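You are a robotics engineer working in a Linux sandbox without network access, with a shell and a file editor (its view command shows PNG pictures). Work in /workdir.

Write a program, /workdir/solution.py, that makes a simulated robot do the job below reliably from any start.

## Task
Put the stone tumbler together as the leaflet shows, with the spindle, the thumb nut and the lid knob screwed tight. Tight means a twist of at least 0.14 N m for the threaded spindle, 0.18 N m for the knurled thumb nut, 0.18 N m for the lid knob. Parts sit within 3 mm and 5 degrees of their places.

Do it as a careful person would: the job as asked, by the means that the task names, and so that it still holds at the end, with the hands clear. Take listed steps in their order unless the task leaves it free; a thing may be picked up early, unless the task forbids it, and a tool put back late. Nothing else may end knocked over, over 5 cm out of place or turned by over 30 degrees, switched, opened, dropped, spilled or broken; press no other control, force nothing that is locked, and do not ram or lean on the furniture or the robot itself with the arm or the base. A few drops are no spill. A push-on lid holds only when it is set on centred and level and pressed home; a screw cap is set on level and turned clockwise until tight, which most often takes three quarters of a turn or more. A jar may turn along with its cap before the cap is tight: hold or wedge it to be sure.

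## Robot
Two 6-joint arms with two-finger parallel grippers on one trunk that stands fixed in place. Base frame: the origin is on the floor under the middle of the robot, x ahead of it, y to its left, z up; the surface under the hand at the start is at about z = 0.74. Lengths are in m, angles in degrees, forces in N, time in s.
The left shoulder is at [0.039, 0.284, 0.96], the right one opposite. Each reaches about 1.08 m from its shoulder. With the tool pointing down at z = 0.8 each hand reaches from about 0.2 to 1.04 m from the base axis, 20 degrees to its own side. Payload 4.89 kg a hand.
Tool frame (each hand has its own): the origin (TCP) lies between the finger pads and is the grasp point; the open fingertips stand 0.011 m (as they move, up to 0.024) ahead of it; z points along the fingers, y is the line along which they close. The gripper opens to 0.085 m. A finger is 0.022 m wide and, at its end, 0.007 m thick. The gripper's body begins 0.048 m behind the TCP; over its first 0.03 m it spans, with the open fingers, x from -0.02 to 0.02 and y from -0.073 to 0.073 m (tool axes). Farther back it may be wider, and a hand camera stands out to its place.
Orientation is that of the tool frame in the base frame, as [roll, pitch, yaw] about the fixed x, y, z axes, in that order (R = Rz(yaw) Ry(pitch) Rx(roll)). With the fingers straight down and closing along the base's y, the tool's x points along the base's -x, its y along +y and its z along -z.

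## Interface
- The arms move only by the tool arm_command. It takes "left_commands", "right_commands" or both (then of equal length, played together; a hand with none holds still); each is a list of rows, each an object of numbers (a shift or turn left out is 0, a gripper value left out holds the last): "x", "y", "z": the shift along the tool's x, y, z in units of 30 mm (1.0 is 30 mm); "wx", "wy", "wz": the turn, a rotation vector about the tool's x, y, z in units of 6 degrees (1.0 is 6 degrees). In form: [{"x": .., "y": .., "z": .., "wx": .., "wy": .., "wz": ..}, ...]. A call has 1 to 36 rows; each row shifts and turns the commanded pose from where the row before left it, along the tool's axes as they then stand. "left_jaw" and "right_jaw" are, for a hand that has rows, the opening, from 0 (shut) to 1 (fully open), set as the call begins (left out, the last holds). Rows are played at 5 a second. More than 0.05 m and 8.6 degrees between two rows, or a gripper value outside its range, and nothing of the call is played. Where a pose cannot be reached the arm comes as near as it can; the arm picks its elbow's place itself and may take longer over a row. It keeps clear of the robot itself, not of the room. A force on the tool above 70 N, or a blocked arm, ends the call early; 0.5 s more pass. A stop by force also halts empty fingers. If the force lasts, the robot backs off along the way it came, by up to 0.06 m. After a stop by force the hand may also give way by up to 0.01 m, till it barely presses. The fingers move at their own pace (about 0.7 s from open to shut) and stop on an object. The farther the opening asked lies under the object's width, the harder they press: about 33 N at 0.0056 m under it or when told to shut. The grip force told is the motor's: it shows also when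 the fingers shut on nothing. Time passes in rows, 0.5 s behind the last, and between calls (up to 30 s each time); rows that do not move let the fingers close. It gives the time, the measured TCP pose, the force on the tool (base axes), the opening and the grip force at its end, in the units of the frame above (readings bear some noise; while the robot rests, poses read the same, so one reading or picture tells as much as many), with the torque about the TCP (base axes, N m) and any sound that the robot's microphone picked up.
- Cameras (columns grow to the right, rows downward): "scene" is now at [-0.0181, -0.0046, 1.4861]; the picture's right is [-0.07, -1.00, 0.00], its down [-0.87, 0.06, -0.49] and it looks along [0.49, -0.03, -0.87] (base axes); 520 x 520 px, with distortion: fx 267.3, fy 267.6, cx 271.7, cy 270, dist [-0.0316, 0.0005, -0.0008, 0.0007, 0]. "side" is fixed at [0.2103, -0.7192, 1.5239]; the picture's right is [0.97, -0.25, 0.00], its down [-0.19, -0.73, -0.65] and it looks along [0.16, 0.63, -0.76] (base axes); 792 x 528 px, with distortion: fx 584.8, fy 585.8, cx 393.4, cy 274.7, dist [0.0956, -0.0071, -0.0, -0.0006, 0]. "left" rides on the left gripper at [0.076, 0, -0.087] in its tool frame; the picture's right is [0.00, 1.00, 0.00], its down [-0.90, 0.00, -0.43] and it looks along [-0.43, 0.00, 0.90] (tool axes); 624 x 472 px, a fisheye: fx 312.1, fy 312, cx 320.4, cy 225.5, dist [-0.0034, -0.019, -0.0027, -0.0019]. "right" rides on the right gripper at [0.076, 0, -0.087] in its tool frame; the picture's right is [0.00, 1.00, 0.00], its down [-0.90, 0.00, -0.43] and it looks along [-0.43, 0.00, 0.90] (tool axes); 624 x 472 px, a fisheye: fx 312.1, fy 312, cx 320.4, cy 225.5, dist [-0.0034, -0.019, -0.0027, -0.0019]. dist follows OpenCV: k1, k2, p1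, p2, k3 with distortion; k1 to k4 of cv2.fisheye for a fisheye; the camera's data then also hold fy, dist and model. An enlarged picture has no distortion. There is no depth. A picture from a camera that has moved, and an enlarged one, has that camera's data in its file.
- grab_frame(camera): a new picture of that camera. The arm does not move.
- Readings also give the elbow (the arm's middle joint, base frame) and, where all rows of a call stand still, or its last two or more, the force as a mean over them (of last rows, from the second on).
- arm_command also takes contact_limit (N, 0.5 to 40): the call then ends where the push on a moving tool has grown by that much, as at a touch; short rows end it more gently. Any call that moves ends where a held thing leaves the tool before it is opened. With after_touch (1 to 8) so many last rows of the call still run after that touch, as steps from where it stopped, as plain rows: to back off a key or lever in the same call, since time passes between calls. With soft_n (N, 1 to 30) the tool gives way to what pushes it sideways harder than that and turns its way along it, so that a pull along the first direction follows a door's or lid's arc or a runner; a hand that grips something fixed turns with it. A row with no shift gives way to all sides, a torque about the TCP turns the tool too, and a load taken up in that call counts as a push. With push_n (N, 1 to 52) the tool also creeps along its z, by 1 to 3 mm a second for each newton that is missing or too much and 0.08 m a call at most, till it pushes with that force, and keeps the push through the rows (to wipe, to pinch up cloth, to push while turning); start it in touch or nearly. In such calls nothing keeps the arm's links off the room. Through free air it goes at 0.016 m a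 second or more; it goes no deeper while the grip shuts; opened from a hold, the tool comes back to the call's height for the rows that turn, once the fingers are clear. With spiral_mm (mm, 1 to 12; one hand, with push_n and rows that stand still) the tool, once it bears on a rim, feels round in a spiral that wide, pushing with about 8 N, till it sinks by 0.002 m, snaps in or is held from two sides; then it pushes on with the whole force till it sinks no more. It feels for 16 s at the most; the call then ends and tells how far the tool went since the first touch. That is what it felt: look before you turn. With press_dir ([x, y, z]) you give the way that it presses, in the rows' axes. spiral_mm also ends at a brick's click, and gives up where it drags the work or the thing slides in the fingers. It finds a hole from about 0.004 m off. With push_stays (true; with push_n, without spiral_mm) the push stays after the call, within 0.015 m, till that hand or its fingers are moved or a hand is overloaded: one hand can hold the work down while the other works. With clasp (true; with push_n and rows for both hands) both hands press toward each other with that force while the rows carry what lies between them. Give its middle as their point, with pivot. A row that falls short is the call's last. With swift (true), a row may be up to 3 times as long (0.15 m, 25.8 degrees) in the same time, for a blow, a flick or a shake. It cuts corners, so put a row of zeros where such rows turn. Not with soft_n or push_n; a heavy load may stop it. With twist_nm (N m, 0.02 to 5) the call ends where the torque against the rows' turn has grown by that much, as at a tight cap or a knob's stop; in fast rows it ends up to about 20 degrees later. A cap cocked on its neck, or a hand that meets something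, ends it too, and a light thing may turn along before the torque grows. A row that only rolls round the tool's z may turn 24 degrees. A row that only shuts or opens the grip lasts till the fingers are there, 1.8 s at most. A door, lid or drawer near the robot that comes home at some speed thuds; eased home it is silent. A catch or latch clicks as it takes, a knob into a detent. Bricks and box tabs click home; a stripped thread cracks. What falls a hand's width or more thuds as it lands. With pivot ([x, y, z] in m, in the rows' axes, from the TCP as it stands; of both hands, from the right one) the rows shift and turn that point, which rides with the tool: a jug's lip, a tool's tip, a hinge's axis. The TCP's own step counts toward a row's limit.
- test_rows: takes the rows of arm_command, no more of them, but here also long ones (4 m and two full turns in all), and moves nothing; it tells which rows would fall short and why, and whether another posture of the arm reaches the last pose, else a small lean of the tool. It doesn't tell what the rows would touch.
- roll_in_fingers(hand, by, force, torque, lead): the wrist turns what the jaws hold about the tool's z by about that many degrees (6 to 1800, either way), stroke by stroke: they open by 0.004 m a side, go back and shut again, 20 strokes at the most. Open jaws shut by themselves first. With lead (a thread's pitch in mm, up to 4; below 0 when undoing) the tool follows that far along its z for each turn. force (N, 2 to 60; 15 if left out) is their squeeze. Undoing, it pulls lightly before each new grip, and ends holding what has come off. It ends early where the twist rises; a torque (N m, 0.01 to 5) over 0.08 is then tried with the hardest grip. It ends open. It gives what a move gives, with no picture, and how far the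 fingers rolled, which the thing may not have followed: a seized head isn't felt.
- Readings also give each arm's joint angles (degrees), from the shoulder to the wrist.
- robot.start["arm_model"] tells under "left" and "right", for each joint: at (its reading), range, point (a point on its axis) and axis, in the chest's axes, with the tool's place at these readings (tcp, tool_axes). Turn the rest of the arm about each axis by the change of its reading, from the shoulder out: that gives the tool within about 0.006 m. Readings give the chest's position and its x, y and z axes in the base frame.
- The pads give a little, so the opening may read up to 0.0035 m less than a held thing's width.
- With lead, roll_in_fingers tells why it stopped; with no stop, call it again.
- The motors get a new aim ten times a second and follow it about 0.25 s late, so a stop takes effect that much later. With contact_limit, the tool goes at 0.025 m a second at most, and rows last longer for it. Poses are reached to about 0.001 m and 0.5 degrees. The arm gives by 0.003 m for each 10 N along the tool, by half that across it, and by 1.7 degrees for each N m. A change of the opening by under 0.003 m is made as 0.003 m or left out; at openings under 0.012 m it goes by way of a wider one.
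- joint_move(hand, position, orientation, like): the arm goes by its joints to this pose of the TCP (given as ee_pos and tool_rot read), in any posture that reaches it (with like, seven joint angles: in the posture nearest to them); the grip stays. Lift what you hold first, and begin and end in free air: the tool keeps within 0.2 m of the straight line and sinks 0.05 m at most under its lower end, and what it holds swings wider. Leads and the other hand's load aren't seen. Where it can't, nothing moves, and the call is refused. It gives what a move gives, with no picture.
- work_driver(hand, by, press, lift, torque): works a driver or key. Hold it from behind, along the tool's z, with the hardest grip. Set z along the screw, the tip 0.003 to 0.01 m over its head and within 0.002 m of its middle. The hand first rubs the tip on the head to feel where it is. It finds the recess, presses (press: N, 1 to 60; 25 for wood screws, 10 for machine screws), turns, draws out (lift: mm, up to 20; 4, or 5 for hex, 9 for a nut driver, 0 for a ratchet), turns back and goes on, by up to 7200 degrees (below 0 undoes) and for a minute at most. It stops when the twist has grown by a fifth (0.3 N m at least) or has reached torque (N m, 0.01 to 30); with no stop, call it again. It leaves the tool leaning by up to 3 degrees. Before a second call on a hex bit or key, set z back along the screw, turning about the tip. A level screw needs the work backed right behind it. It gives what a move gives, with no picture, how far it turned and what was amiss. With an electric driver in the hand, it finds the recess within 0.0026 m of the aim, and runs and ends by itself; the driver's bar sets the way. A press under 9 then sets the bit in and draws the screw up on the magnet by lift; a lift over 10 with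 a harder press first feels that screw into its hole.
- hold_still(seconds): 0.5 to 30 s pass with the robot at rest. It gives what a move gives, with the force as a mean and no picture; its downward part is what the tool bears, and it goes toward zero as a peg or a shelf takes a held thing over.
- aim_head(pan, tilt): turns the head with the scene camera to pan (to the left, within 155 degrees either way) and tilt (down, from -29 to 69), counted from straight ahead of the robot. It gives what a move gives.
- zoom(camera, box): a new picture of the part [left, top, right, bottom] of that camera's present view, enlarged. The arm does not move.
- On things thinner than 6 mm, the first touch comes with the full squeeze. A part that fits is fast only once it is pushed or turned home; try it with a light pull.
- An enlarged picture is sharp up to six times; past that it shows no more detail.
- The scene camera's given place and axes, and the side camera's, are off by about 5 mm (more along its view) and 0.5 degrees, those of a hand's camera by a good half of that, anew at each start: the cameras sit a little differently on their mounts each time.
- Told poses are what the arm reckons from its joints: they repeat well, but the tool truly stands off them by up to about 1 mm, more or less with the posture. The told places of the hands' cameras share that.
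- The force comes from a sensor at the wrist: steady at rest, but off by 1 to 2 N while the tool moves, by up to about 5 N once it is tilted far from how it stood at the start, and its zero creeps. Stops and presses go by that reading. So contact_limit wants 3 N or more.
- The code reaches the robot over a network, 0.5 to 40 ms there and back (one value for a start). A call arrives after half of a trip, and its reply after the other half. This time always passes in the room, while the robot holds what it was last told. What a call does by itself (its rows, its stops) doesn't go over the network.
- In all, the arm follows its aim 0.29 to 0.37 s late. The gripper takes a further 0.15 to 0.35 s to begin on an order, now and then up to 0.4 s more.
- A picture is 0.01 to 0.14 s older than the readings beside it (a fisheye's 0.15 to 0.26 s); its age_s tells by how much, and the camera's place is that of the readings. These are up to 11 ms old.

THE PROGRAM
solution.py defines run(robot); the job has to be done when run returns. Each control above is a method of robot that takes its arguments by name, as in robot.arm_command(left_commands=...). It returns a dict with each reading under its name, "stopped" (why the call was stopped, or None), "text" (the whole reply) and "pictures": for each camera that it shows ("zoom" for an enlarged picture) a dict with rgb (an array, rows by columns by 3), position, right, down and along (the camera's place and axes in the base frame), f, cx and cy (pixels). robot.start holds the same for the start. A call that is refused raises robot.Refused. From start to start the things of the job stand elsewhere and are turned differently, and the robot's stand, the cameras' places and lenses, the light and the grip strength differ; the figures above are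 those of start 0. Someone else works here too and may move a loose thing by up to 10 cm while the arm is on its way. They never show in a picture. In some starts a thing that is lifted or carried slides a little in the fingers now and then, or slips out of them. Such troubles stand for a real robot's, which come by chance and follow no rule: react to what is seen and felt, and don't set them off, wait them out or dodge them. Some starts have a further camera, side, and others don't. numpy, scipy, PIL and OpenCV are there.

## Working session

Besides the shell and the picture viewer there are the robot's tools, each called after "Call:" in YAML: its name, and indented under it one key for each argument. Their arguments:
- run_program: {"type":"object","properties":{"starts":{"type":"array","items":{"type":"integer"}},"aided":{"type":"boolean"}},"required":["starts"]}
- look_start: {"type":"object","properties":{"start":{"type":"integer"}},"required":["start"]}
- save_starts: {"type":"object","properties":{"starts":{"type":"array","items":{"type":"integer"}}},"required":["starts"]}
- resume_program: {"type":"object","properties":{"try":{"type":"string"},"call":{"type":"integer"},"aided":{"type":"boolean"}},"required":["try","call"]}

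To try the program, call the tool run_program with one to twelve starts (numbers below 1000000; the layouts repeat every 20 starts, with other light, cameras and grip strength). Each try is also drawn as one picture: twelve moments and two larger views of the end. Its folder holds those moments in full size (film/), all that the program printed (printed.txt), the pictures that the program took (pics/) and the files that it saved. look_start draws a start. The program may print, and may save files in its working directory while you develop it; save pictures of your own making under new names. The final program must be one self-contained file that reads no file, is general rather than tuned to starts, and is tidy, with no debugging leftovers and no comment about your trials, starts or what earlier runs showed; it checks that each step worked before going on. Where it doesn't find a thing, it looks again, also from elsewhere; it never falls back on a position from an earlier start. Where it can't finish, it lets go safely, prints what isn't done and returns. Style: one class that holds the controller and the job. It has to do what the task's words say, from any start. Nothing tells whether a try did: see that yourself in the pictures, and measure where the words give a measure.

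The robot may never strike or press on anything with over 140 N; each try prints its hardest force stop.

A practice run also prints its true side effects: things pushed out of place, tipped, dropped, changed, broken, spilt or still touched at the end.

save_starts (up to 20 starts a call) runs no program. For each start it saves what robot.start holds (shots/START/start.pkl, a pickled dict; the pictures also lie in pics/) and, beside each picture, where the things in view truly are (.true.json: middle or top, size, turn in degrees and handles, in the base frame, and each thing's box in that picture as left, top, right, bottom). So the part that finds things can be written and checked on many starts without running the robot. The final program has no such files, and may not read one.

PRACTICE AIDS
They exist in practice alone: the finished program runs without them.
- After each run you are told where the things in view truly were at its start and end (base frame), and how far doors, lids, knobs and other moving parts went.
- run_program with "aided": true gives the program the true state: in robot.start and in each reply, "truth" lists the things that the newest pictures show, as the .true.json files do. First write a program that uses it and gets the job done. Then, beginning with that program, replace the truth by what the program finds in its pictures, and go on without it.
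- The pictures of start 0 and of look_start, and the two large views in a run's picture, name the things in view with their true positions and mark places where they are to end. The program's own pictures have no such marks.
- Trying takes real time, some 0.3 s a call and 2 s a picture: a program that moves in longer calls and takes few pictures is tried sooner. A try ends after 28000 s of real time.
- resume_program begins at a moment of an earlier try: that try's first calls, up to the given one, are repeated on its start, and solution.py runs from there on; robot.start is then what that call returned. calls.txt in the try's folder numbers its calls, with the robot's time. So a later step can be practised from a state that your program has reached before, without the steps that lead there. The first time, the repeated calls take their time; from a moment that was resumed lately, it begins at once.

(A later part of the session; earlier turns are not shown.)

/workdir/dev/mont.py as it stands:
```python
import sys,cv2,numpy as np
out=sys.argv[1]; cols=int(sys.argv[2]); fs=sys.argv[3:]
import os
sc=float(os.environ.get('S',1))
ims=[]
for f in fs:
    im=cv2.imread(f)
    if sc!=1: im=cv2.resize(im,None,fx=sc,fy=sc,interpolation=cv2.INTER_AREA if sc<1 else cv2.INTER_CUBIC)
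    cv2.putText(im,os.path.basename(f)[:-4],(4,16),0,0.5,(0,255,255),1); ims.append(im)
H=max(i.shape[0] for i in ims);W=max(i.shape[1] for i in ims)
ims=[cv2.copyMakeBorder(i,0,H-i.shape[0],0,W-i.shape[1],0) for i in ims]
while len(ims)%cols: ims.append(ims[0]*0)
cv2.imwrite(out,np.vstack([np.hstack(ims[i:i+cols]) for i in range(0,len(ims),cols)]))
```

Call:
resume_program:
  try: "012_start0"
  call: 167
  aided: true

```text
start 0: the program ran to its end; ended at 647 s after 167 calls; force stops 0; side effects: none; picture: runs/014_start0/film.png
truly, at the start (base frame, m): tumbler base middle [0.392, -0.04, 0.775], turned -79.0 degrees; coil spring middle [0.418, 0.295, 0.765], turned -31.0 degrees; coil spring middle [0.288, 0.137, 0.765], turned 10.0 degrees; coil spring middle [0.355, 0.167, 0.765], turned 19.0 degrees; coil spring middle [0.395, 0.211, 0.765], turned 131.0 degrees; tumbler deck middle [0.49, 0.207, 0.771], turned -84.0 degrees; tumbler bowl middle [0.354, -0.249, 0.783], turned 92.0 degrees; thick washer middle [0.258, -0.408, 0.744], turned -31.0 degrees; tumbler lid middle [0.509, -0.323, 0.757], turned 92.0 degrees; threaded spindle middle [0.278, 0.223, 0.758], turned -141.0 degrees; knurled thumb nut middle [0.387, -0.37, 0.755], turned 92.0 degrees; lid knob middle [0.51, -0.202, 0.759], turned 70.0 degrees; deck board middle [0.42, 0.219, 0.746], turned -84.0 degrees; tumbler leaflet middle [0.722, 0.017, 0.873], turned -89.0 degrees; bowl board middle [0.431, -0.286, 0.746], turned -88.0 degrees
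truly, at the end (base frame, m): tumbler base middle [0.392, -0.04, 0.775], turned -79.0 degrees; coil spring middle [0.437, -0.069, 0.816], turned -24.0 degrees; coil spring middle [0.362, -0.084, 0.816], turned 9.0 degrees; coil spring middle [0.422, 0.006, 0.816], turned 20.0 degrees; coil spring middle [0.347, -0.009, 0.816], turned 131.0 degrees; tumbler deck middle [0.392, -0.039, 0.844], turned -79.0 degrees; tumbler bowl middle [0.393, -0.039, 0.871], turned 65.0 degrees; thick washer middle [0.258, -0.408, 0.744], turned -31.0 degrees; tumbler lid middle [0.392, -0.039, 0.914], turned 94.0 degrees; threaded spindle middle [0.392, -0.039, 0.894], turned 34.0 degrees; knurled thumb nut middle [0.392, -0.039, 0.898], turned 154.0 degrees; lid knob middle [0.392, -0.039, 0.932], turned 106.0 degrees; deck board middle [0.42, 0.219, 0.746], turned -84.0 degrees; bowl board middle [0.431, -0.286, 0.746], turned -88.0 degrees; tumbler leaflet middle [0.722, 0.017, 0.873], turned -89.0 degrees
46 pic side
    lid knob [0.392, -0.039, 0.933] 149.0 0 [0.922, 0.943] | deck [0.392, -0.039, 0.844] -78.0 0 base [0.392, -0.04, 0.775] -79.0 bowl 66.0
#147 jaw right 0.044 0.0437 0.0 [ 0.3914 -0.039   0.9442] F [-0.4, -0.5, 0.0] None
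#149 go right [ 0.392  -0.0395  0.9442] err [0.9 0.3 0.4] ang 0.37 F [-0.4, -0.6, 0.0] M [0.08, -0.07, 0.0] w 0.0437 0.0 None J [33.6, 6.5, 0.0, 113.5, 120.2, 90.3, 33.4]
[0.08, -0.07, 0.0]
#150 jaw right 0 0.0308 32.7 [ 0.3929 -0.0394  0.9447] F [-0.1, -1.3, 0.3] None
tight 634.5 [ 0.3931 -0.0394  0.9447] 39.3 [-0.6, -1.8, 6.8] [-0.02, -0.02, 0.12] 0.0308 None None
tight 635.7 [ 0.3927 -0.0393  0.9447] 45.3 [-2.1, -1.7, 6.9] [0.01, -0.06, 0.12] 0.0308 None None
#153 pic side
    lid knob [0.392, -0.039, 0.932] 139.0 0 [0.922, 0.943] | deck [0.392, -0.039, 0.844] -79.0 0 base [0.392, -0.04, 0.775] -79.0 bowl 65.0
tight 637.0 [ 0.3927 -0.0393  0.9446] 51.2 [-1.0, -2.1, 7.3] [-0.01, 0.05, 0.15] 0.0308 None None
tight 638.3 [ 0.3927 -0.0394  0.9446] 57.1 [-1.6, -2.1, 7.6] [0.0, -0.03, 0.15] 0.0308 None None
#156 pic side
    lid knob [0.392, -0.039, 0.932] 128.0 0 [0.922, 0.943] | deck [0.392, -0.039, 0.844] -79.0 0 base [0.392, -0.04, 0.775] -79.0 bowl 65.0
tight 639.6 [ 0.3926 -0.0396  0.9446] 63.3 [-1.3, -1.4, 4.9] [0.0, -0.08, 0.19] 0.0308 None None
tight 640.8 [ 0.3926 -0.0397  0.9446] 69.3 [-1.2, -2.4, 7.1] [0.03, 0.03, 0.22] 0.0305 None None
#159 pic side
    lid knob [0.392, -0.039, 0.932] 116.0 0 [0.922, 0.943] | deck [0.392, -0.039, 0.844] -79.0 0 base [0.392, -0.04, 0.775] -79.0 bowl 65.0
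tight 642.1 [ 0.3921 -0.0397  0.9446] 75.3 [-1.6, -2.0, 7.2] [-0.01, 0.01, 0.18] 0.0305 None None
tight 643.4 [ 0.3921 -0.0398  0.9444] 81.4 [-1.4, -2.3, 7.1] [0.02, -0.02, 0.2] 0.0305 None None
#162 pic side
    lid knob [0.392, -0.039, 0.932] 106.0 0 [0.922, 0.943] | deck [0.392, -0.039, 0.844] -79.0 0 base [0.392, -0.04, 0.775] -79.0 bowl 65.0
#163 jaw right 0.044 0.0445 0.2 [ 0.392  -0.0399  0.9445] F [0.0, -0.4, -0.4] None
[0.04, -0.01, 0.0]
#164 pic side
    lid knob [0.392, -0.039, 0.932] 106.0 0 [0.922, 0.943] | deck [0.392, -0.039, 0.844] -79.0 0 base [0.392, -0.04, 0.775] -79.0 bowl 65.0
#165 go right [ 0.392  -0.0395  1.02  ] err [-0.1 -0.4 -2.4] ang 0.44 F [-0.1, -0.4, -0.5] M [0.07, -0.02, -0.01] w 0.0445 0.1 None J [33.3, 2.0, 0.0, 106.6, 108.7, 89.7, 33.6]
#166 zoom right [197, 118, 448, 308] 2.24 times; it has an f, cx and cy of its own
#167 zoom side [305, 148, 488, 270] 4.32 times; it has an f, cx and cy of its own
```

```bash
cd /workdir; cut -c1-200 runs/014_start0/printed.txt | grep -v -E '^(left|chest|head|right_|#[0-9]* (pic|zoom|jaw))' | sed 's/ J \[.*//; s/: the force on.*//' | head -64
```

```text
#4 go right [ 0.38 -0.4   0.99] err [-1.1 -0.2  0.7] ang 0.17 F [-0.9, 0.0, -0.3] M [0.0, -0.15, -0.01] w 0.0448 0.1 None
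#5 go right [ 0.33 -0.42  0.93] err [-0.4  0.3  1.2] ang 0.32 F [-0.4, 0.1, -0.3] M [0.04, -0.01, 0.0] w 0.0448 0.0 None
#6 go right [ 0.284  -0.4201  0.8209] err [-0.6724 -0.0889  0.8704] ang 0.39 F [-0.7, 0.2, -0.3] M [0.01, -0.03, 0.0] w 0.0448 0.1 None
#7 go right [ 0.2636 -0.4106  0.7653] err [ 4.1981 -2.3878 11.0015] ang 0.37 F [0.1, -0.2, 1.2] M [0.03, -0.07, -0.01] w 0.0448 0.6 stopped in row 2 (right hand)
#9 go right [ 0.2976 -0.4264  0.858 ] err [-0.9528  0.4438  0.2831] ang 0.21 F [-0.6, -0.4, -0.5] M [0.08, -0.01, -0.05] w 0.0 26.8 None
#10 go right [ 0.36 -0.4   0.97] err [-1.7  1.8  0.1] ang 0.32 F [-1.0, -0.1, -0.7] M [0.07, -0.08, -0.03] w 0.0 26.5 None
#11 go right [ 0.4016 -0.0445  0.9818] err [-2.2  0.6 -0.8] ang 0.25 F [-0.6, 0.0, -0.1] M [0.05, -0.04, 0.0] w 0.0 26.4 None
    thick washer [0.258, -0.408, 0.744] -31.0 0 [0.74, 0.749] | deck [0.392, -0.039, 0.844] -79.0 0 base [0.392, -0.04, 0.775] -79.0 bowl 95.0
#14 go right [ 0.4016 -0.0445  0.9118] err [-2.   1.  46.4] ang 0.25 F [-0.2, -0.4, 1.0] M [0.09, -0.09, -0.02] w 0.0 26.6 stopped in row 8 (right hand)
#16 go right [ 0.392  -0.0395  0.99  ] err [-1.1  0.5  0. ] ang 0.28 F [-0.6, 0.1, -0.4] M [0.04, -0.04, -0.02] w 0.04 0.0 None
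#17 go right [ 0.392  -0.0395  0.99  ] err [-1.1  0.2  0.1] ang 0.10 F [-1.0, -0.2, -0.4] M [0.02, -0.14, -0.04] w 0.04 0.1 None
    thick washer [0.258, -0.408, 0.744] -31.0 0 [0.74, 0.749] | deck [0.392, -0.039, 0.844] -79.0 0 base [0.392, -0.04, 0.775] -79.0 bowl 95.0
#19 go right [ 0.387 -0.37   0.99 ] err [-1.   1.4 -0.5] ang 0.46 F [-0.5, -0.5, -0.2] M [0.04, -0.09, -0.02] w 0.04 0.1 None
#20 go right [ 0.387 -0.37   0.775] err [-0.8  0.9  0.6] ang 0.25 F [-0.2, -0.3, 0.4] M [0.04, -0.04, -0.01] w 0.04 0.1 None
#22 go right [ 0.387 -0.37   0.97 ] err [-0.7  0.7  0.2] ang 0.25 F [-0.5, -0.5, -0.9] M [0.05, -0.08, -0.04] w 0.028 32.8 None
#23 go right [ 0.392  -0.0395  0.97  ] err [-1.5  1.1 -0.1] ang 0.33 F [-0.4, -0.4, -0.5] M [0.06, -0.09, -0.03] w 0.028 32.7 None
#24 go right [ 0.392  -0.0395  0.9   ] err [ 0.1  0.7 25.7] ang 0.32 F [-1.2, -1.1, 0.7] M [0.1, -0.13, 0.0] w 0.028 32.8 stopped in row 14 (right hand)
    knurled thumb nut [0.392, -0.038, 0.905] 92.0 0 [0.899, 0.911] | deck [0.392, -0.038, 0.844] -79.0 0 base [0.392, -0.04, 0.775] -79.0 bowl 95.0
#26 go right [ 0.392  -0.0395  0.9257] err [-0.7  0.   0. ] ang 0.10 F [0.4, 0.5, 0.0] M [0.08, -0.11, 0.01] w 0.028 32.6 None
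stroke 432.6 [ 0.3914 -0.0395  0.9251] [-179.9, 0.1, 63.6] 150.0 [-0.1, -0.5, 3.1] [0.1, -0.04, -0.03] [0.02, -0.06, 0.03] 0.026 None None
    knurled thumb nut [0.392, -0.039, 0.905] -49.0 0 [0.899, 0.911] | deck [0.392, -0.039, 0.844] -78.0 0 base [0.392, -0.04, 0.775] -79.0 bowl 95.0
#32 go right [ 0.392  -0.0395  0.9251] err [ 0.2 -0.3 -1.1] ang 0.45 F [-0.3, -0.6, -0.1] M [0.09, -0.05, 0.0] w 0.04 0.1 None
stroke 443.6 [ 0.3924 -0.0394  0.9224] [179.7, -0.1, 63.6] 150.0 [0.6, 0.3, 2.6] [-0.01, -0.09, 0.0] [0.04, -0.01, 0.03] 0.026 None None
    knurled thumb nut [0.392, -0.039, 0.904] 42.0 0 [0.898, 0.91] | deck [0.392, -0.039, 0.844] -79.0 0 base [0.392, -0.04, 0.775] -79.0 bowl 94.0
#38 go right [ 0.392  -0.0395  0.9224] err [-0.8  0.  -1.2] ang 0.00 F [-0.8, -0.3, 0.0] M [0.03, -0.12, 0.0] w 0.04 0.1 None
stroke 455.5 [ 0.3911 -0.0397  0.9204] [179.7, 0.1, 63.6] 150.1 [-0.3, -1.7, 3.6] [0.03, -0.05, -0.01] [0.12, 0.12, 0.02] 0.026 None None
    knurled thumb nut [0.392, -0.039, 0.903] 132.0 0 [0.897, 0.909] | deck [0.392, -0.039, 0.844] -79.0 0 base [0.392, -0.04, 0.775] -79.0 bowl 94.0
#44 go right [ 0.392  -0.0395  0.9204] err [ 0.3 -0.4 -1.1] ang 0.00 F [-0.4, -0.7, 0.0] M [0.09, -0.07, 0.01] w 0.04 0.0 None
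stroke 466.4 [ 0.3925 -0.0392  0.9181] [179.8, -0.3, 63.8] 149.8 [0.2, -0.5, 3.2] [0.04, -0.12, 0.01] [0.01, 0.09, 0.02] 0.026 None None
    knurled thumb nut [0.392, -0.039, 0.902] -138.0 0 [0.896, 0.908] | deck [0.392, -0.039, 0.844] -79.0 0 base [0.392, -0.04, 0.775] -79.0 bowl 94.0
#50 go right [ 0.392  -0.0395  0.9181] err [ 0.7  0.3 -0.8] ang 0.00 F [-0.5, -0.2, -0.2] M [0.03, -0.1, -0.02] w 0.04 0.1 None
stroke 478.4 [ 0.392  -0.0398  0.9154] [179.6, -0.1, 63.5] 150.1 [0.1, -0.6, 2.9] [0.05, -0.09, 0.0] [-0.01, 0.18, 0.04] 0.026 None None
    knurled thumb nut [0.392, -0.04, 0.901] -48.0 0 [0.895, 0.907] | deck [0.392, -0.04, 0.844] -79.0 0 base [0.392, -0.04, 0.775] -79.0 bowl 94.0
#56 go right [ 0.392  -0.0395  0.9154] err [ 0.2 -0.3 -0.7] ang 0.10 F [-0.8, -0.2, -0.2] M [0.03, -0.14, 0.0] w 0.04 0.2 None
stroke 489.1 [ 0.3922 -0.0398  0.9132] [179.8, 0.0, 63.4] 150.1 [-1.2, -1.0, 3.2] [-0.01, -0.11, 0.01] [0.01, 0.02, 0.02] 0.0255 None None
    knurled thumb nut [0.392, -0.039, 0.9] 41.0 0 [0.894, 0.906] | deck [0.392, -0.039, 0.844] -79.0 0 base [0.392, -0.04, 0.775] -79.0 bowl 94.0
#62 go right [ 0.392  -0.0395  0.9132] err [ 0.3  1.2 -0.7] ang 0.45 F [0.0, -0.6, -0.4] M [0.08, -0.02, -0.01] w 0.04 0.1 None
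stroke 501.3 [ 0.392  -0.0394  0.9102] [179.2, -0.3, 64.2] 149.6 [0.3, -0.2, 2.8] [0.06, -0.12, 0.0] [-0.08, 0.2, 0.04] 0.0255 None None
    knurled thumb nut [0.392, -0.039, 0.899] 132.0 0 [0.893, 0.905] | deck [0.392, -0.039, 0.844] -79.0 0 base [0.392, -0.04, 0.775] -79.0 bowl 94.0
#68 go right [ 0.392  -0.0395  0.9102] err [ 0.1  0.  -0.9] ang 0.00 F [-0.1, -0.2, -0.2] M [0.0, -0.04, 0.03] w 0.04 0.0 None
stroke 512.6 [ 0.3918 -0.0393  0.9082] [179.1, -0.1, 63.7] 150.2 [0.7, -0.8, 2.8] [-0.02, -0.06, 0.0] [-0.03, 0.23, 0.03] 0.0255 None None
    knurled thumb nut [0.392, -0.039, 0.898] -139.0 0 [0.892, 0.905] | deck [0.392, -0.039, 0.844] -79.0 0 base [0.392, -0.04, 0.775] -79.0 bowl 94.0
#74 go right [ 0.392  -0.0395  0.9082] err [-0.4 -0.2 -1.4] ang 0.45 F [-0.4, -0.2, -0.2] M [0.02, -0.06, 0.01] w 0.0395 0.0 None
stroke 520.4 [ 0.392  -0.0398  0.9069] [-179.2, -0.4, -43.5] -103.0 [0.3, 0.6, -0.1] [-0.01, -0.01, 0.0] [0.07, 0.06, 0.03] 0.0255 stopped in row 3 (right hand): the torque grew by the amount asked; t
    knurled thumb nut [0.392, -0.039, 0.898] -155.0 0 [0.892, 0.904] | deck [0.392, -0.039, 0.844] -78.0 0 base [0.392, -0.04, 0.775] -79.0 bowl 65.0
#81 go right [ 0.392  -0.0395  0.9069] err [ 0.1 -0.3  0.1] ang 0.41 F [-0.2, -0.1, -0.3] M [-0.01, -0.05, 0.02] w 0.0395 0.0 None
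[-0.01, -0.05, 0.02]
tight 527.2 [ 0.3921 -0.0398  0.907 ] 39.1 [-1.4, -1.4, 7.4] [0.0, 0.02, 0.03] 0.0255 None None
tight 528.5 [ 0.3922 -0.0398  0.907 ] 45.0 [-1.7, -1.7, 7.3] [0.04, 0.0, 0.03] 0.0255 None None
    knurled thumb nut [0.392, -0.039, 0.898] -169.0 0 [0.892, 0.904] | deck [0.392, -0.039, 0.844] -78.0 0 base [0.392, -0.04, 0.775] -79.0 bowl 65.0
tight 529.8 [ 0.3922 -0.0398  0.907 ] 51.2 [-1.8, -1.3, 7.6] [0.01, -0.02, 0.02] 0.0255 None None
tight 531.0 [ 0.3922 -0.0398  0.9069] 56.9 [-1.7, -1.2, 7.1] [-0.04, 0.0, 0.03] 0.0255 None None
    knurled thumb nut [0.392, -0.039, 0.898] 179.0 0 [0.892, 0.904] | deck [0.392, -0.039, 0.844] -78.0 0 base [0.392, -0.04, 0.775] -79.0 bowl 65.0
tight 532.3 [ 0.3922 -0.0398  0.9069] 63.1 [-1.9, -1.3, 7.0] [0.0, -0.05, 0.03] 0.0255 None None
tight 533.6 [ 0.3922 -0.0398  0.9069] 69.2 [-1.4, -0.8, 5.0] [0.01, -0.04, 0.02] 0.0255 None None
    knurled thumb nut [0.392, -0.039, 0.898] 167.0 0 [0.892, 0.904] | deck [0.392, -0.039, 0.844] -78.0 0 base [0.392, -0.04, 0.775] -79.0 bowl 65.0
tight 534.9 [ 0.3922 -0.0398  0.9069] 75.2 [-1.7, -1.4, 7.1] [-0.02, -0.01, 0.02] 0.0255 None None
tight 536.1 [ 0.3922 -0.0398  0.9068] 81.1 [-2.0, -1.3, 7.5] [-0.01, -0.05, 0.02] 0.0255 None None
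    knurled thumb nut [0.392, -0.039, 0.898] 155.0 0 [0.892, 0.904] | deck [0.392, -0.039, 0.844] -78.0 0 base [0.392, -0.04, 0.775] -79.0 bowl 65.0
[0.0, -0.12, -0.02]
    knurled thumb nut [0.392, -0.039, 0.898] 155.0 0 [0.892, 0.904] | deck [0.392, -0.039, 0.844] -78.0 0 base [0.392, -0.04, 0.775] -79.0 bowl 65.0
#97 go right [ 0.392  -0.0395  0.99  ] err [-0.2  0.1 -2.4] ang 0.41 F [0.0, -0.4, -0.3] M [0.05, -0.02, -0.01] w 0.0395 0.1 None
#99 go right [ 0.509 -0.323  0.99 ] err [-0.9 -0.5 -1.5] ang 0.14 F [-0.9, -0.2, -0.8] M [0.02, -0.14, 0.03] w 0.0448 0.1 None
#100 go right [ 0.509  -0.323   0.7775] err [-1.3  0.  -1.8] ang 0.30 F [-0.5, -0.3, 0.1] M [0.04, -0.09, 0.01] w 0.0448 0.2 None
```

```bash
cd /workdir; cut -c1-200 runs/014_start0/printed.txt | grep -v -E '^(left|chest|head|right_|#[0-9]* (pic|zoom))' | sed 's/ J \[.*//; s/: the force on.*//; s/| deck.*//' | sed -n '/^#100 /,/^#149/p' | grep -v -E 'jaw right 0.044|go right \[ 0.392  -0.0395  0.9[45]'; S=0.6 python3 dev/mont.py my/m1.png 4 $(ls runs/012_start0/pics/*zoom.png | sed -n '1,2p;4,5p') $(ls runs/014_start0/pics/*zoom.png | tail -6) $(ls runs/012_start0/pics/*right.png | tail -2)
```

```text
#100 go right [ 0.509  -0.323   0.7775] err [-1.3  0.  -1.8] ang 0.30 F [-0.5, -0.3, 0.1] M [0.04, -0.09, 0.01] w 0.0448 0.2 None
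#101 jaw right 0 0.03 32.3 [ 0.5076 -0.3231  0.7757] F [-0.7, -0.3, -0.1] None
#102 go right [ 0.509 -0.323  0.98 ] err [-1.1 -0.3 -0.2] ang 0.30 F [-0.6, -0.4, -1.2] M [0.05, -0.09, -0.02] w 0.03 32.1 None
#103 go right [ 0.392  -0.0395  0.98  ] err [-0.2  0.5 -1.6] ang 0.20 F [-0.6, -0.1, -0.8] M [0.02, -0.1, -0.01] w 0.03 33.1 None
#105 go right [ 0.392  -0.0395  0.92  ] err [ 0.3  0.1 12.9] ang 0.14 F [-0.4, 0.2, 0.2] M [0.01, -0.06, 0.01] w 0.03 33.2 stopped in row 14 (right hand)
#106 jaw right 0.045 0.0448 0.1 [ 0.3923 -0.0394  0.9329] F [-0.2, -0.2, -0.1] None
#107 go right [ 0.392  -0.0395  0.99  ] err [ 0.   0.  -0.4] ang 0.14 F [-0.2, 0.1, -0.3] M [-0.01, -0.05, -0.01] w 0.0448 0.0 None
    tumbler lid [0.392, -0.039, 0.914] 95.0 0 [0.906, 0.922] 
#110 go right [ 0.51  -0.202  0.99 ] err [ 0.1 -0.7  0.5] ang 0.14 F [-0.3, -0.2, -0.1] M [0.03, -0.06, -0.01] w 0.0448 0.1 None
#111 go right [ 0.51  -0.202  0.777] err [-1.3  0.2 -0.1] ang 0.22 F [-0.5, -0.1, -0.1] M [0.01, -0.09, 0.01] w 0.0448 0.1 None
#112 jaw right 0 0.0308 32.6 [ 0.5087 -0.202   0.7769] F [-0.1, -0.6, 0.0] None
#113 go right [ 0.51  -0.202  0.98 ] err [-0.7 -0.7 -0.4] ang 0.22 F [-0.4, 0.1, -0.9] M [-0.02, -0.07, -0.02] w 0.0308 32.5 None
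#114 go right [ 0.392  -0.0395  0.98  ] err [-0.5  0.3 -0.2] ang 0.28 F [-0.4, -0.3, -0.5] M [0.04, -0.07, 0.0] w 0.0308 32.8 None
#116 go right [ 0.392  -0.0395  0.92  ] err [-0.4 -0.1 41.1] ang 0.28 F [-0.9, -0.6, -0.7] M [0.01, -0.05, -0.01] w 0.0308 32.6 stopped in row 7 (right hand)
    lid knob [0.393, -0.039, 0.944] 70.0 0 [0.933, 0.954] 
#118 go right [ 0.392  -0.0395  0.9611] err [ 0.  -0.2  0.2] ang 0.10 F [-2.3, -0.1, 0.0] M [-0.01, -0.01, -0.02] w 0.0308 32.5 None
#120 jaw right 0 0.0308 33.0 [ 0.3926 -0.0397  0.9607] F [0.9, -0.1, -0.1] None
stroke 583.4 [ 0.3928 -0.0392  0.9525] [-179.6, 0.1, 63.2] 150.1 [-0.7, -0.7, 2.4] [-0.04, -0.15, 0.01] [0.04, -0.08, 0.03] 0.0308 None None
    lid knob [0.392, -0.039, 0.935] -48.0 0 [0.924, 0.945] 
#126 jaw right 0 0.0311 32.5 [ 0.3919 -0.0398  0.9514] F [0.0, 0.2, 0.3] None
stroke 595.6 [ 0.3913 -0.04    0.9503] [179.9, 0.2, 63.5] 150.1 [0.6, 0.2, 2.9] [-0.02, -0.03, 0.0] [0.02, 0.2, 0.02] 0.0308 None None
    lid knob [0.391, -0.04, 0.934] 34.0 0 [0.924, 0.945] 
#132 jaw right 0 0.0316 32.3 [ 0.3927 -0.0392  0.9497] F [-0.4, -1.6, 0.1] None
stroke 606.3 [ 0.3926 -0.0387  0.9483] [179.6, -0.1, 63.8] 149.9 [-0.7, -0.5, 5.3] [0.02, -0.11, 0.03] [0.08, 0.24, 0.04] 0.0316 None None
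    lid knob [0.392, -0.039, 0.933] 115.0 0 [0.923, 0.944] 
#138 jaw right 0 0.0319 32.6 [ 0.3916 -0.0397  0.9466] F [-0.2, 0.7, 0.5] None
stroke 618.3 [ 0.392  -0.0403  0.9456] [179.6, -0.1, 63.8] 149.8 [0.0, -0.2, 2.8] [0.0, -0.08, 0.0] [0.1, 0.24, 0.02] 0.0316 None None
    lid knob [0.392, -0.04, 0.933] -166.0 0 [0.922, 0.943] 
#144 jaw right 0 0.0308 32.8 [ 0.3915 -0.0392  0.9442] F [-0.4, -0.5, -0.3] None
stroke 627.1 [ 0.3915 -0.039   0.9441] [-179.7, -1.0, -59.9] -86.0 [-1.3, -0.9, 0.5] [0.03, -0.08, 0.01] [0.12, -0.01, -0.09] 0.0308 stopped in row 4 (right hand): the torque grew by the amount asked;
    lid knob [0.392, -0.039, 0.933] 149.0 0 [0.922, 0.943] 
```

View /workdir/my/m1.png

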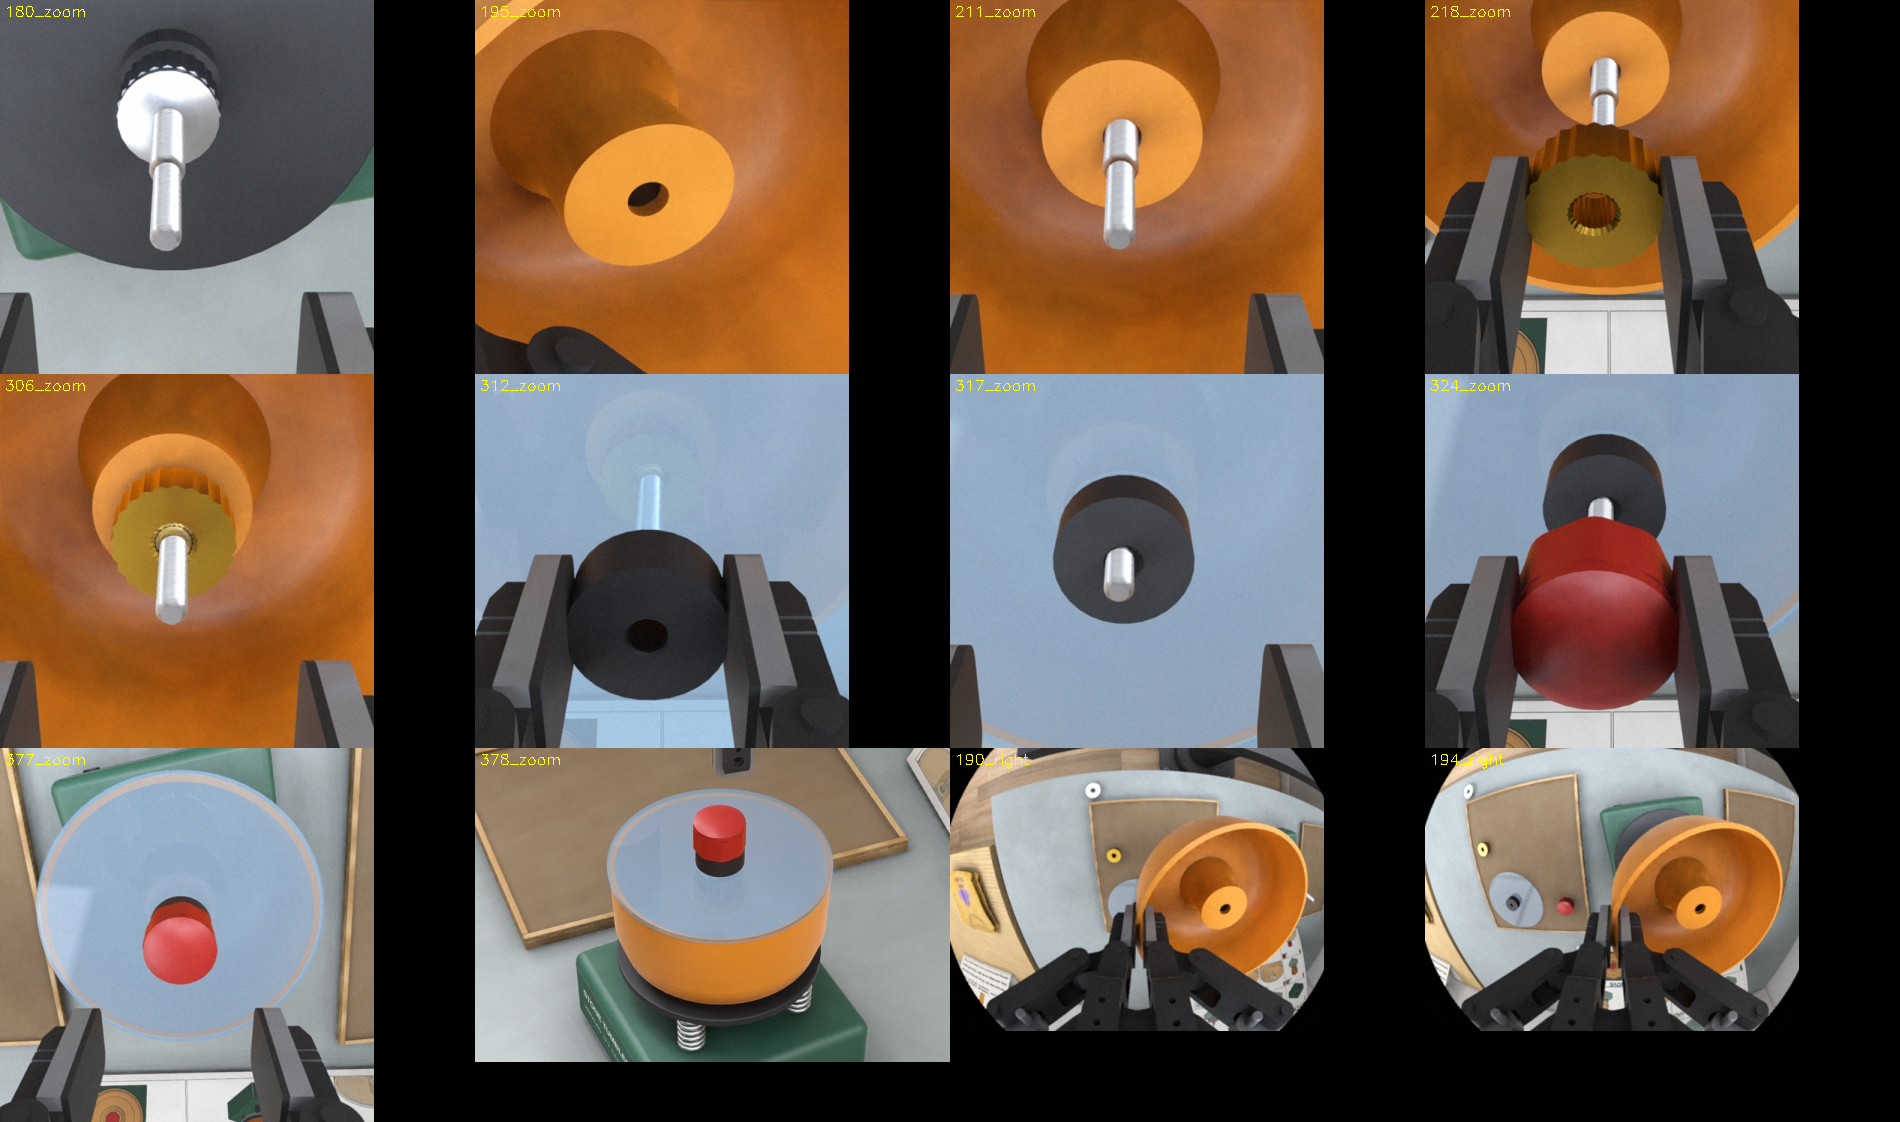

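```bash
cd /workdir; ls; ls dev my runs; cat dev/lib0.py; cat dev/kin.py; cat dev/util.py
```

```text
dev
my
pics
runs
shots
solution.py
start0
dev:
e1.py
e10.py
e11.py
e2.py
e3.py
e4.py
e5.py
e6.py
e7.py
e8.py
e9.py
kin.py
lib0.py
mont.py
util.py

my:
all_a.png
all_b.png
m1.png
m2.png
m3.png

runs:
002_start0
003_start0
004_start0
005_start0
006_start0
007_start0
008_start0
009_start0
010_start0
011_start0
012_start0
013_start0
014_start0
import numpy as np, cv2, pickle
from scipy.spatial.transform import Rotation as Rot
np.set_printoptions(precision=4,suppress=True,linewidth=200)
def Rz(a): return Rot.from_euler('z',a,degrees=True).as_matrix()
def Ry(a): return Rot.from_euler('y',a,degrees=True).as_matrix()
def Rx(a): return Rot.from_euler('x',a,degrees=True).as_matrix()
DOWN=np.diag([-1.,1,-1])
class B:
    def __init__(s,robot):
        s.r=robot; s.s=dict(robot.start); s.truth=robot.start.get('truth'); s.n=0
        if 'left_ee_pos' not in s.s or 'arm_model' not in s.s:
            print('resumed',list(s.s)); s.call('hold_still',seconds=0.5)
        s.cmd={h:s.pose(h) for h in('left','right')}
        s.P0={}; s.pose0={h:s.pose(h) for h in('left','right')}
        for c in('left','right','scene','side'):
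            s.P0[c]=robot.start.get('pictures',{}).get(c) or s.pic(c)
    def call(s,name,**k):
        r=getattr(s.r,name)(**k); s.n+=1
        s.s.update({a:b for a,b in r.items()}); s.last=r
        if r.get('truth'):
            names={t['name'] for t in r['truth']}
            s.truth=[t for t in (s.truth or []) if t['name'] not in names]+r['truth']
        return r
    def T(s,name): return [t for t in s.truth if name in t['name']]
    def pose(s,h): return np.array(s.s[h+'_ee_pos']),Rot.from_euler('xyz',s.s[h+'_tool_rot'],degrees=True).as_matrix()
    def rows(s,h,way,step=0.04,ang=8.0):
        p,R=s.cmd[h]; out=[]
        for q,Q in way:
            q=np.array(q,float); Q=R if Q is None else Q
            rv=Rot.from_matrix(R.T@Q).as_rotvec()
            n=max(1,int(np.ceil(max(np.linalg.norm(q-p)/step,np.degrees(np.linalg.norm(rv))/ang))))
            d=(q-p)/n; w=np.degrees(rv)/n/6; dR=Rot.from_rotvec(rv/n).as_matrix()
            for i in range(n):
                t=R.T@d/0.03
                out.append(dict(x=t[0],y=t[1],z=t[2],wx=w[0],wy=w[1],wz=w[2])); R=R@dR
            p=q
        return [{k:float(v) for k,v in r.items()} for r in out]
    def go(s,h,p,R=None,jaw=None,step=0.04,ang=8.0,hold=0,**k):
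        rows=s.rows(h,[(p,R)],step,ang)+[{'x':0.}]*hold
        while rows:
            a={h+'_commands':rows[:36]}; rows=rows[36:]
            if jaw is not None: a[h+'_jaw']=float(np.clip(jaw/0.085,0,1))
            r=s.call('arm_command',**a,**k)
            if r['stopped']: break
        q,Q=s.pose(h)
        s.cmd[h]=(q,Q) if r['stopped'] or k.get('push_n') or np.linalg.norm(q-p)>0.004 else (np.array(p,float),s.cmd[h][1] if R is None else R)
        print('#%d go'%s.n,h,np.array(p),'err',(q-p)*1000,'ang %.2f'%(0 if R is None else np.degrees(Rot.from_matrix(Q.T@R).magnitude())),'F',s.s[h+'_force'],'M',s.s[h+'_moment'],'w',s.s[h+'_grip_width'],s.s[h+'_finger_force'],r['stopped'],'J',s.s[h+'_joint angles'])
        return r
    def jaw(s,h,w,n=1):
        r=s.call('arm_command',**{h+'_commands':[{'x':0.}]*n,h+'_jaw':float(np.clip(w/0.085,0,1))})
        print('#%d jaw'%s.n,h,w,s.s[h+'_grip_width'],s.s[h+'_finger_force'],s.pose(h)[0],'F',s.s[h+'_force'],r['stopped'])
        return r
    def roll(s,h,**k):
        r=s.call('roll_in_fingers',hand=h,**k); s.cmd[h]=s.pose(h)
        print('#%d roll'%s.n,k,[b for a,b in r.items() if not any(w in a for w in('truth','text','elbow','chest','head','joint','pictures','mean','left' if h=='right' else 'right'))])
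        return r
    def pic(s,c):
        r=s.call('grab_frame',camera=c); print('#%d pic'%s.n,c); return r['pictures'][c]
    def zoom(s,c,box):
        r=s.call('zoom',camera=c,box=[float(b) for b in box]); print('#%d zoom'%s.n,c,box,r['text']); return r['pictures']['zoom']
    def cam(s,h):
        if h in('scene','side'): return s.P0[h]
        p,R=s.pose(h); P0=s.P0[h]
        p0,R0=s.pose0[h]
        c=dict(P0); M=R@R0.T
        c['position']=p+M@(P0['position']-p0)
        for k in('right','down','along'): c[k]=M@P0[k]
        return c
    def zoomat(s,c,X,half):
        P=s.cam(c); u=project(P,np.array(X))[0]; H,W=P['rgb'].shape[:2]
        hw=half*P['f']/np.linalg.norm(np.array(X)-P['position']); hh=hw*H/W
        box=[max(0,u[0]-hw),max(0,u[1]-hh),min(W,u[0]+hw),min(H,u[1]+hh)]
        return s.zoom(c,[round(b) for b in box])
def project(P,X):
    X=np.atleast_2d(X)-P['position']; c=X@np.array([P['right'],P['down'],P['along']]).T
    x=c[:,0]/c[:,2];y=c[:,1]/c[:,2]
    d=P.get('dist')
    if d is not None and P.get('model')=='fisheye':
        r=np.hypot(c[:,0],c[:,1]);t=np.arctan2(r,c[:,2]);td=t*(1+d[0]*t**2+d[1]*t**4+d[2]*t**6+d[3]*t**8)
        x=c[:,0]*td/np.maximum(r,1e-9);y=c[:,1]*td/np.maximum(r,1e-9)
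    elif d is not None:
        r2=x*x+y*y;k=1+d[0]*r2+d[1]*r2**2+d[4]*r2**3
        x,y=x*k+2*d[2]*x*y+d[3]*(r2+2*x*x),y*k+d[2]*(r2+2*y*y)+2*d[3]*x*y
    return np.c_[P['f']*x+P['cx'],P.get('fy',P['f'])*y+P['cy']]
import numpy as np,pickle
from scipy.spatial.transform import Rotation as Rot
np.set_printoptions(precision=4,suppress=True,linewidth=200)
def Rz(a): return Rot.from_euler('z',a,degrees=True).as_matrix()
def Ry(a): return Rot.from_euler('y',a,degrees=True).as_matrix()
def Rx(a): return Rot.from_euler('x',a,degrees=True).as_matrix()
DOWN=np.diag([-1.,1,-1])
class Kin:
    def __init__(s,m,chest):
        k=[0,1,3,4,5,6]
        s.at=np.array(m['at'])[k]; s.rng=np.array(m['range'])[k]; s.pt=np.array(m['point'])[k]+chest; s.ax=np.array(m['axis'])[k]
        s.ax/=np.linalg.norm(s.ax,axis=1)[:,None]
        s.tcp=np.array(m['tcp'])+chest; s.R=np.array(m['tool_axes']).T
    def fk(s,q):
        R=np.eye(3);t=np.zeros(3);P=[];A=[]
        for i in range(6):
            P.append(R@s.pt[i]+t);A.append(R@s.ax[i])
            Q=Rot.from_rotvec(s.ax[i]*np.radians(q[i]-s.at[i])).as_matrix()
            t=t+R@(s.pt[i]-Q@s.pt[i]);R=R@Q
        return R@s.tcp+t,R@s.R,np.array(P),np.array(A)
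    def ik(s,p,R,q):
        q=np.array(q,float)
        for i in range(60):
            x,Q,P,A=s.fk(q)
            e=np.r_[p-x,0.3*Rot.from_matrix(R@Q.T).as_rotvec()]
            if np.linalg.norm(e)<1e-4: return q
            J=np.vstack([np.cross(A,x-P).T,0.3*A.T])
            d=J.T@np.linalg.solve(J@J.T+1e-5*np.eye(6),e)
            q+=np.degrees(d)*min(1,0.3/np.abs(d).max())
        return None
if __name__=='__main__':
    d=pickle.load(open('shots/0/start.pkl','rb'))
    print(d['arm_model'])
    for h in('left','right'):
        k=Kin(d['arm_model'][h],np.array(d['chest position']))
        print(k.fk(k.at)[:2]); print(k.fk([0,0,90,90,90,0])[0:3])
    k=Kin(d['arm_model']['left'],np.array(d['chest position']))
    print(k.fk([24.0, 4.6, 159.1, 202.7, 105.5, 18.4]))
import json,cv2,numpy as np
np.set_printoptions(precision=4,suppress=True,linewidth=200)
def load(f):
    f=f.replace('.png','')
    P=json.load(open(f+'.json')); P['rgb']=cv2.imread(f+'.png')[:,:,::-1].copy()
    for k in('position','right','down','along'): P[k]=np.array(P[k])
    return P
def ray(P,u,v):
    d=P['along']+(u-P['cx'])/P['f']*P['right']+(v-P['cy'])/P['f']*P['down']; return d/np.linalg.norm(d)
def atz(P,u,v,z):
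    d=ray(P,u,v); return P['position']+d*(z-P['position'][2])/d[2]
```

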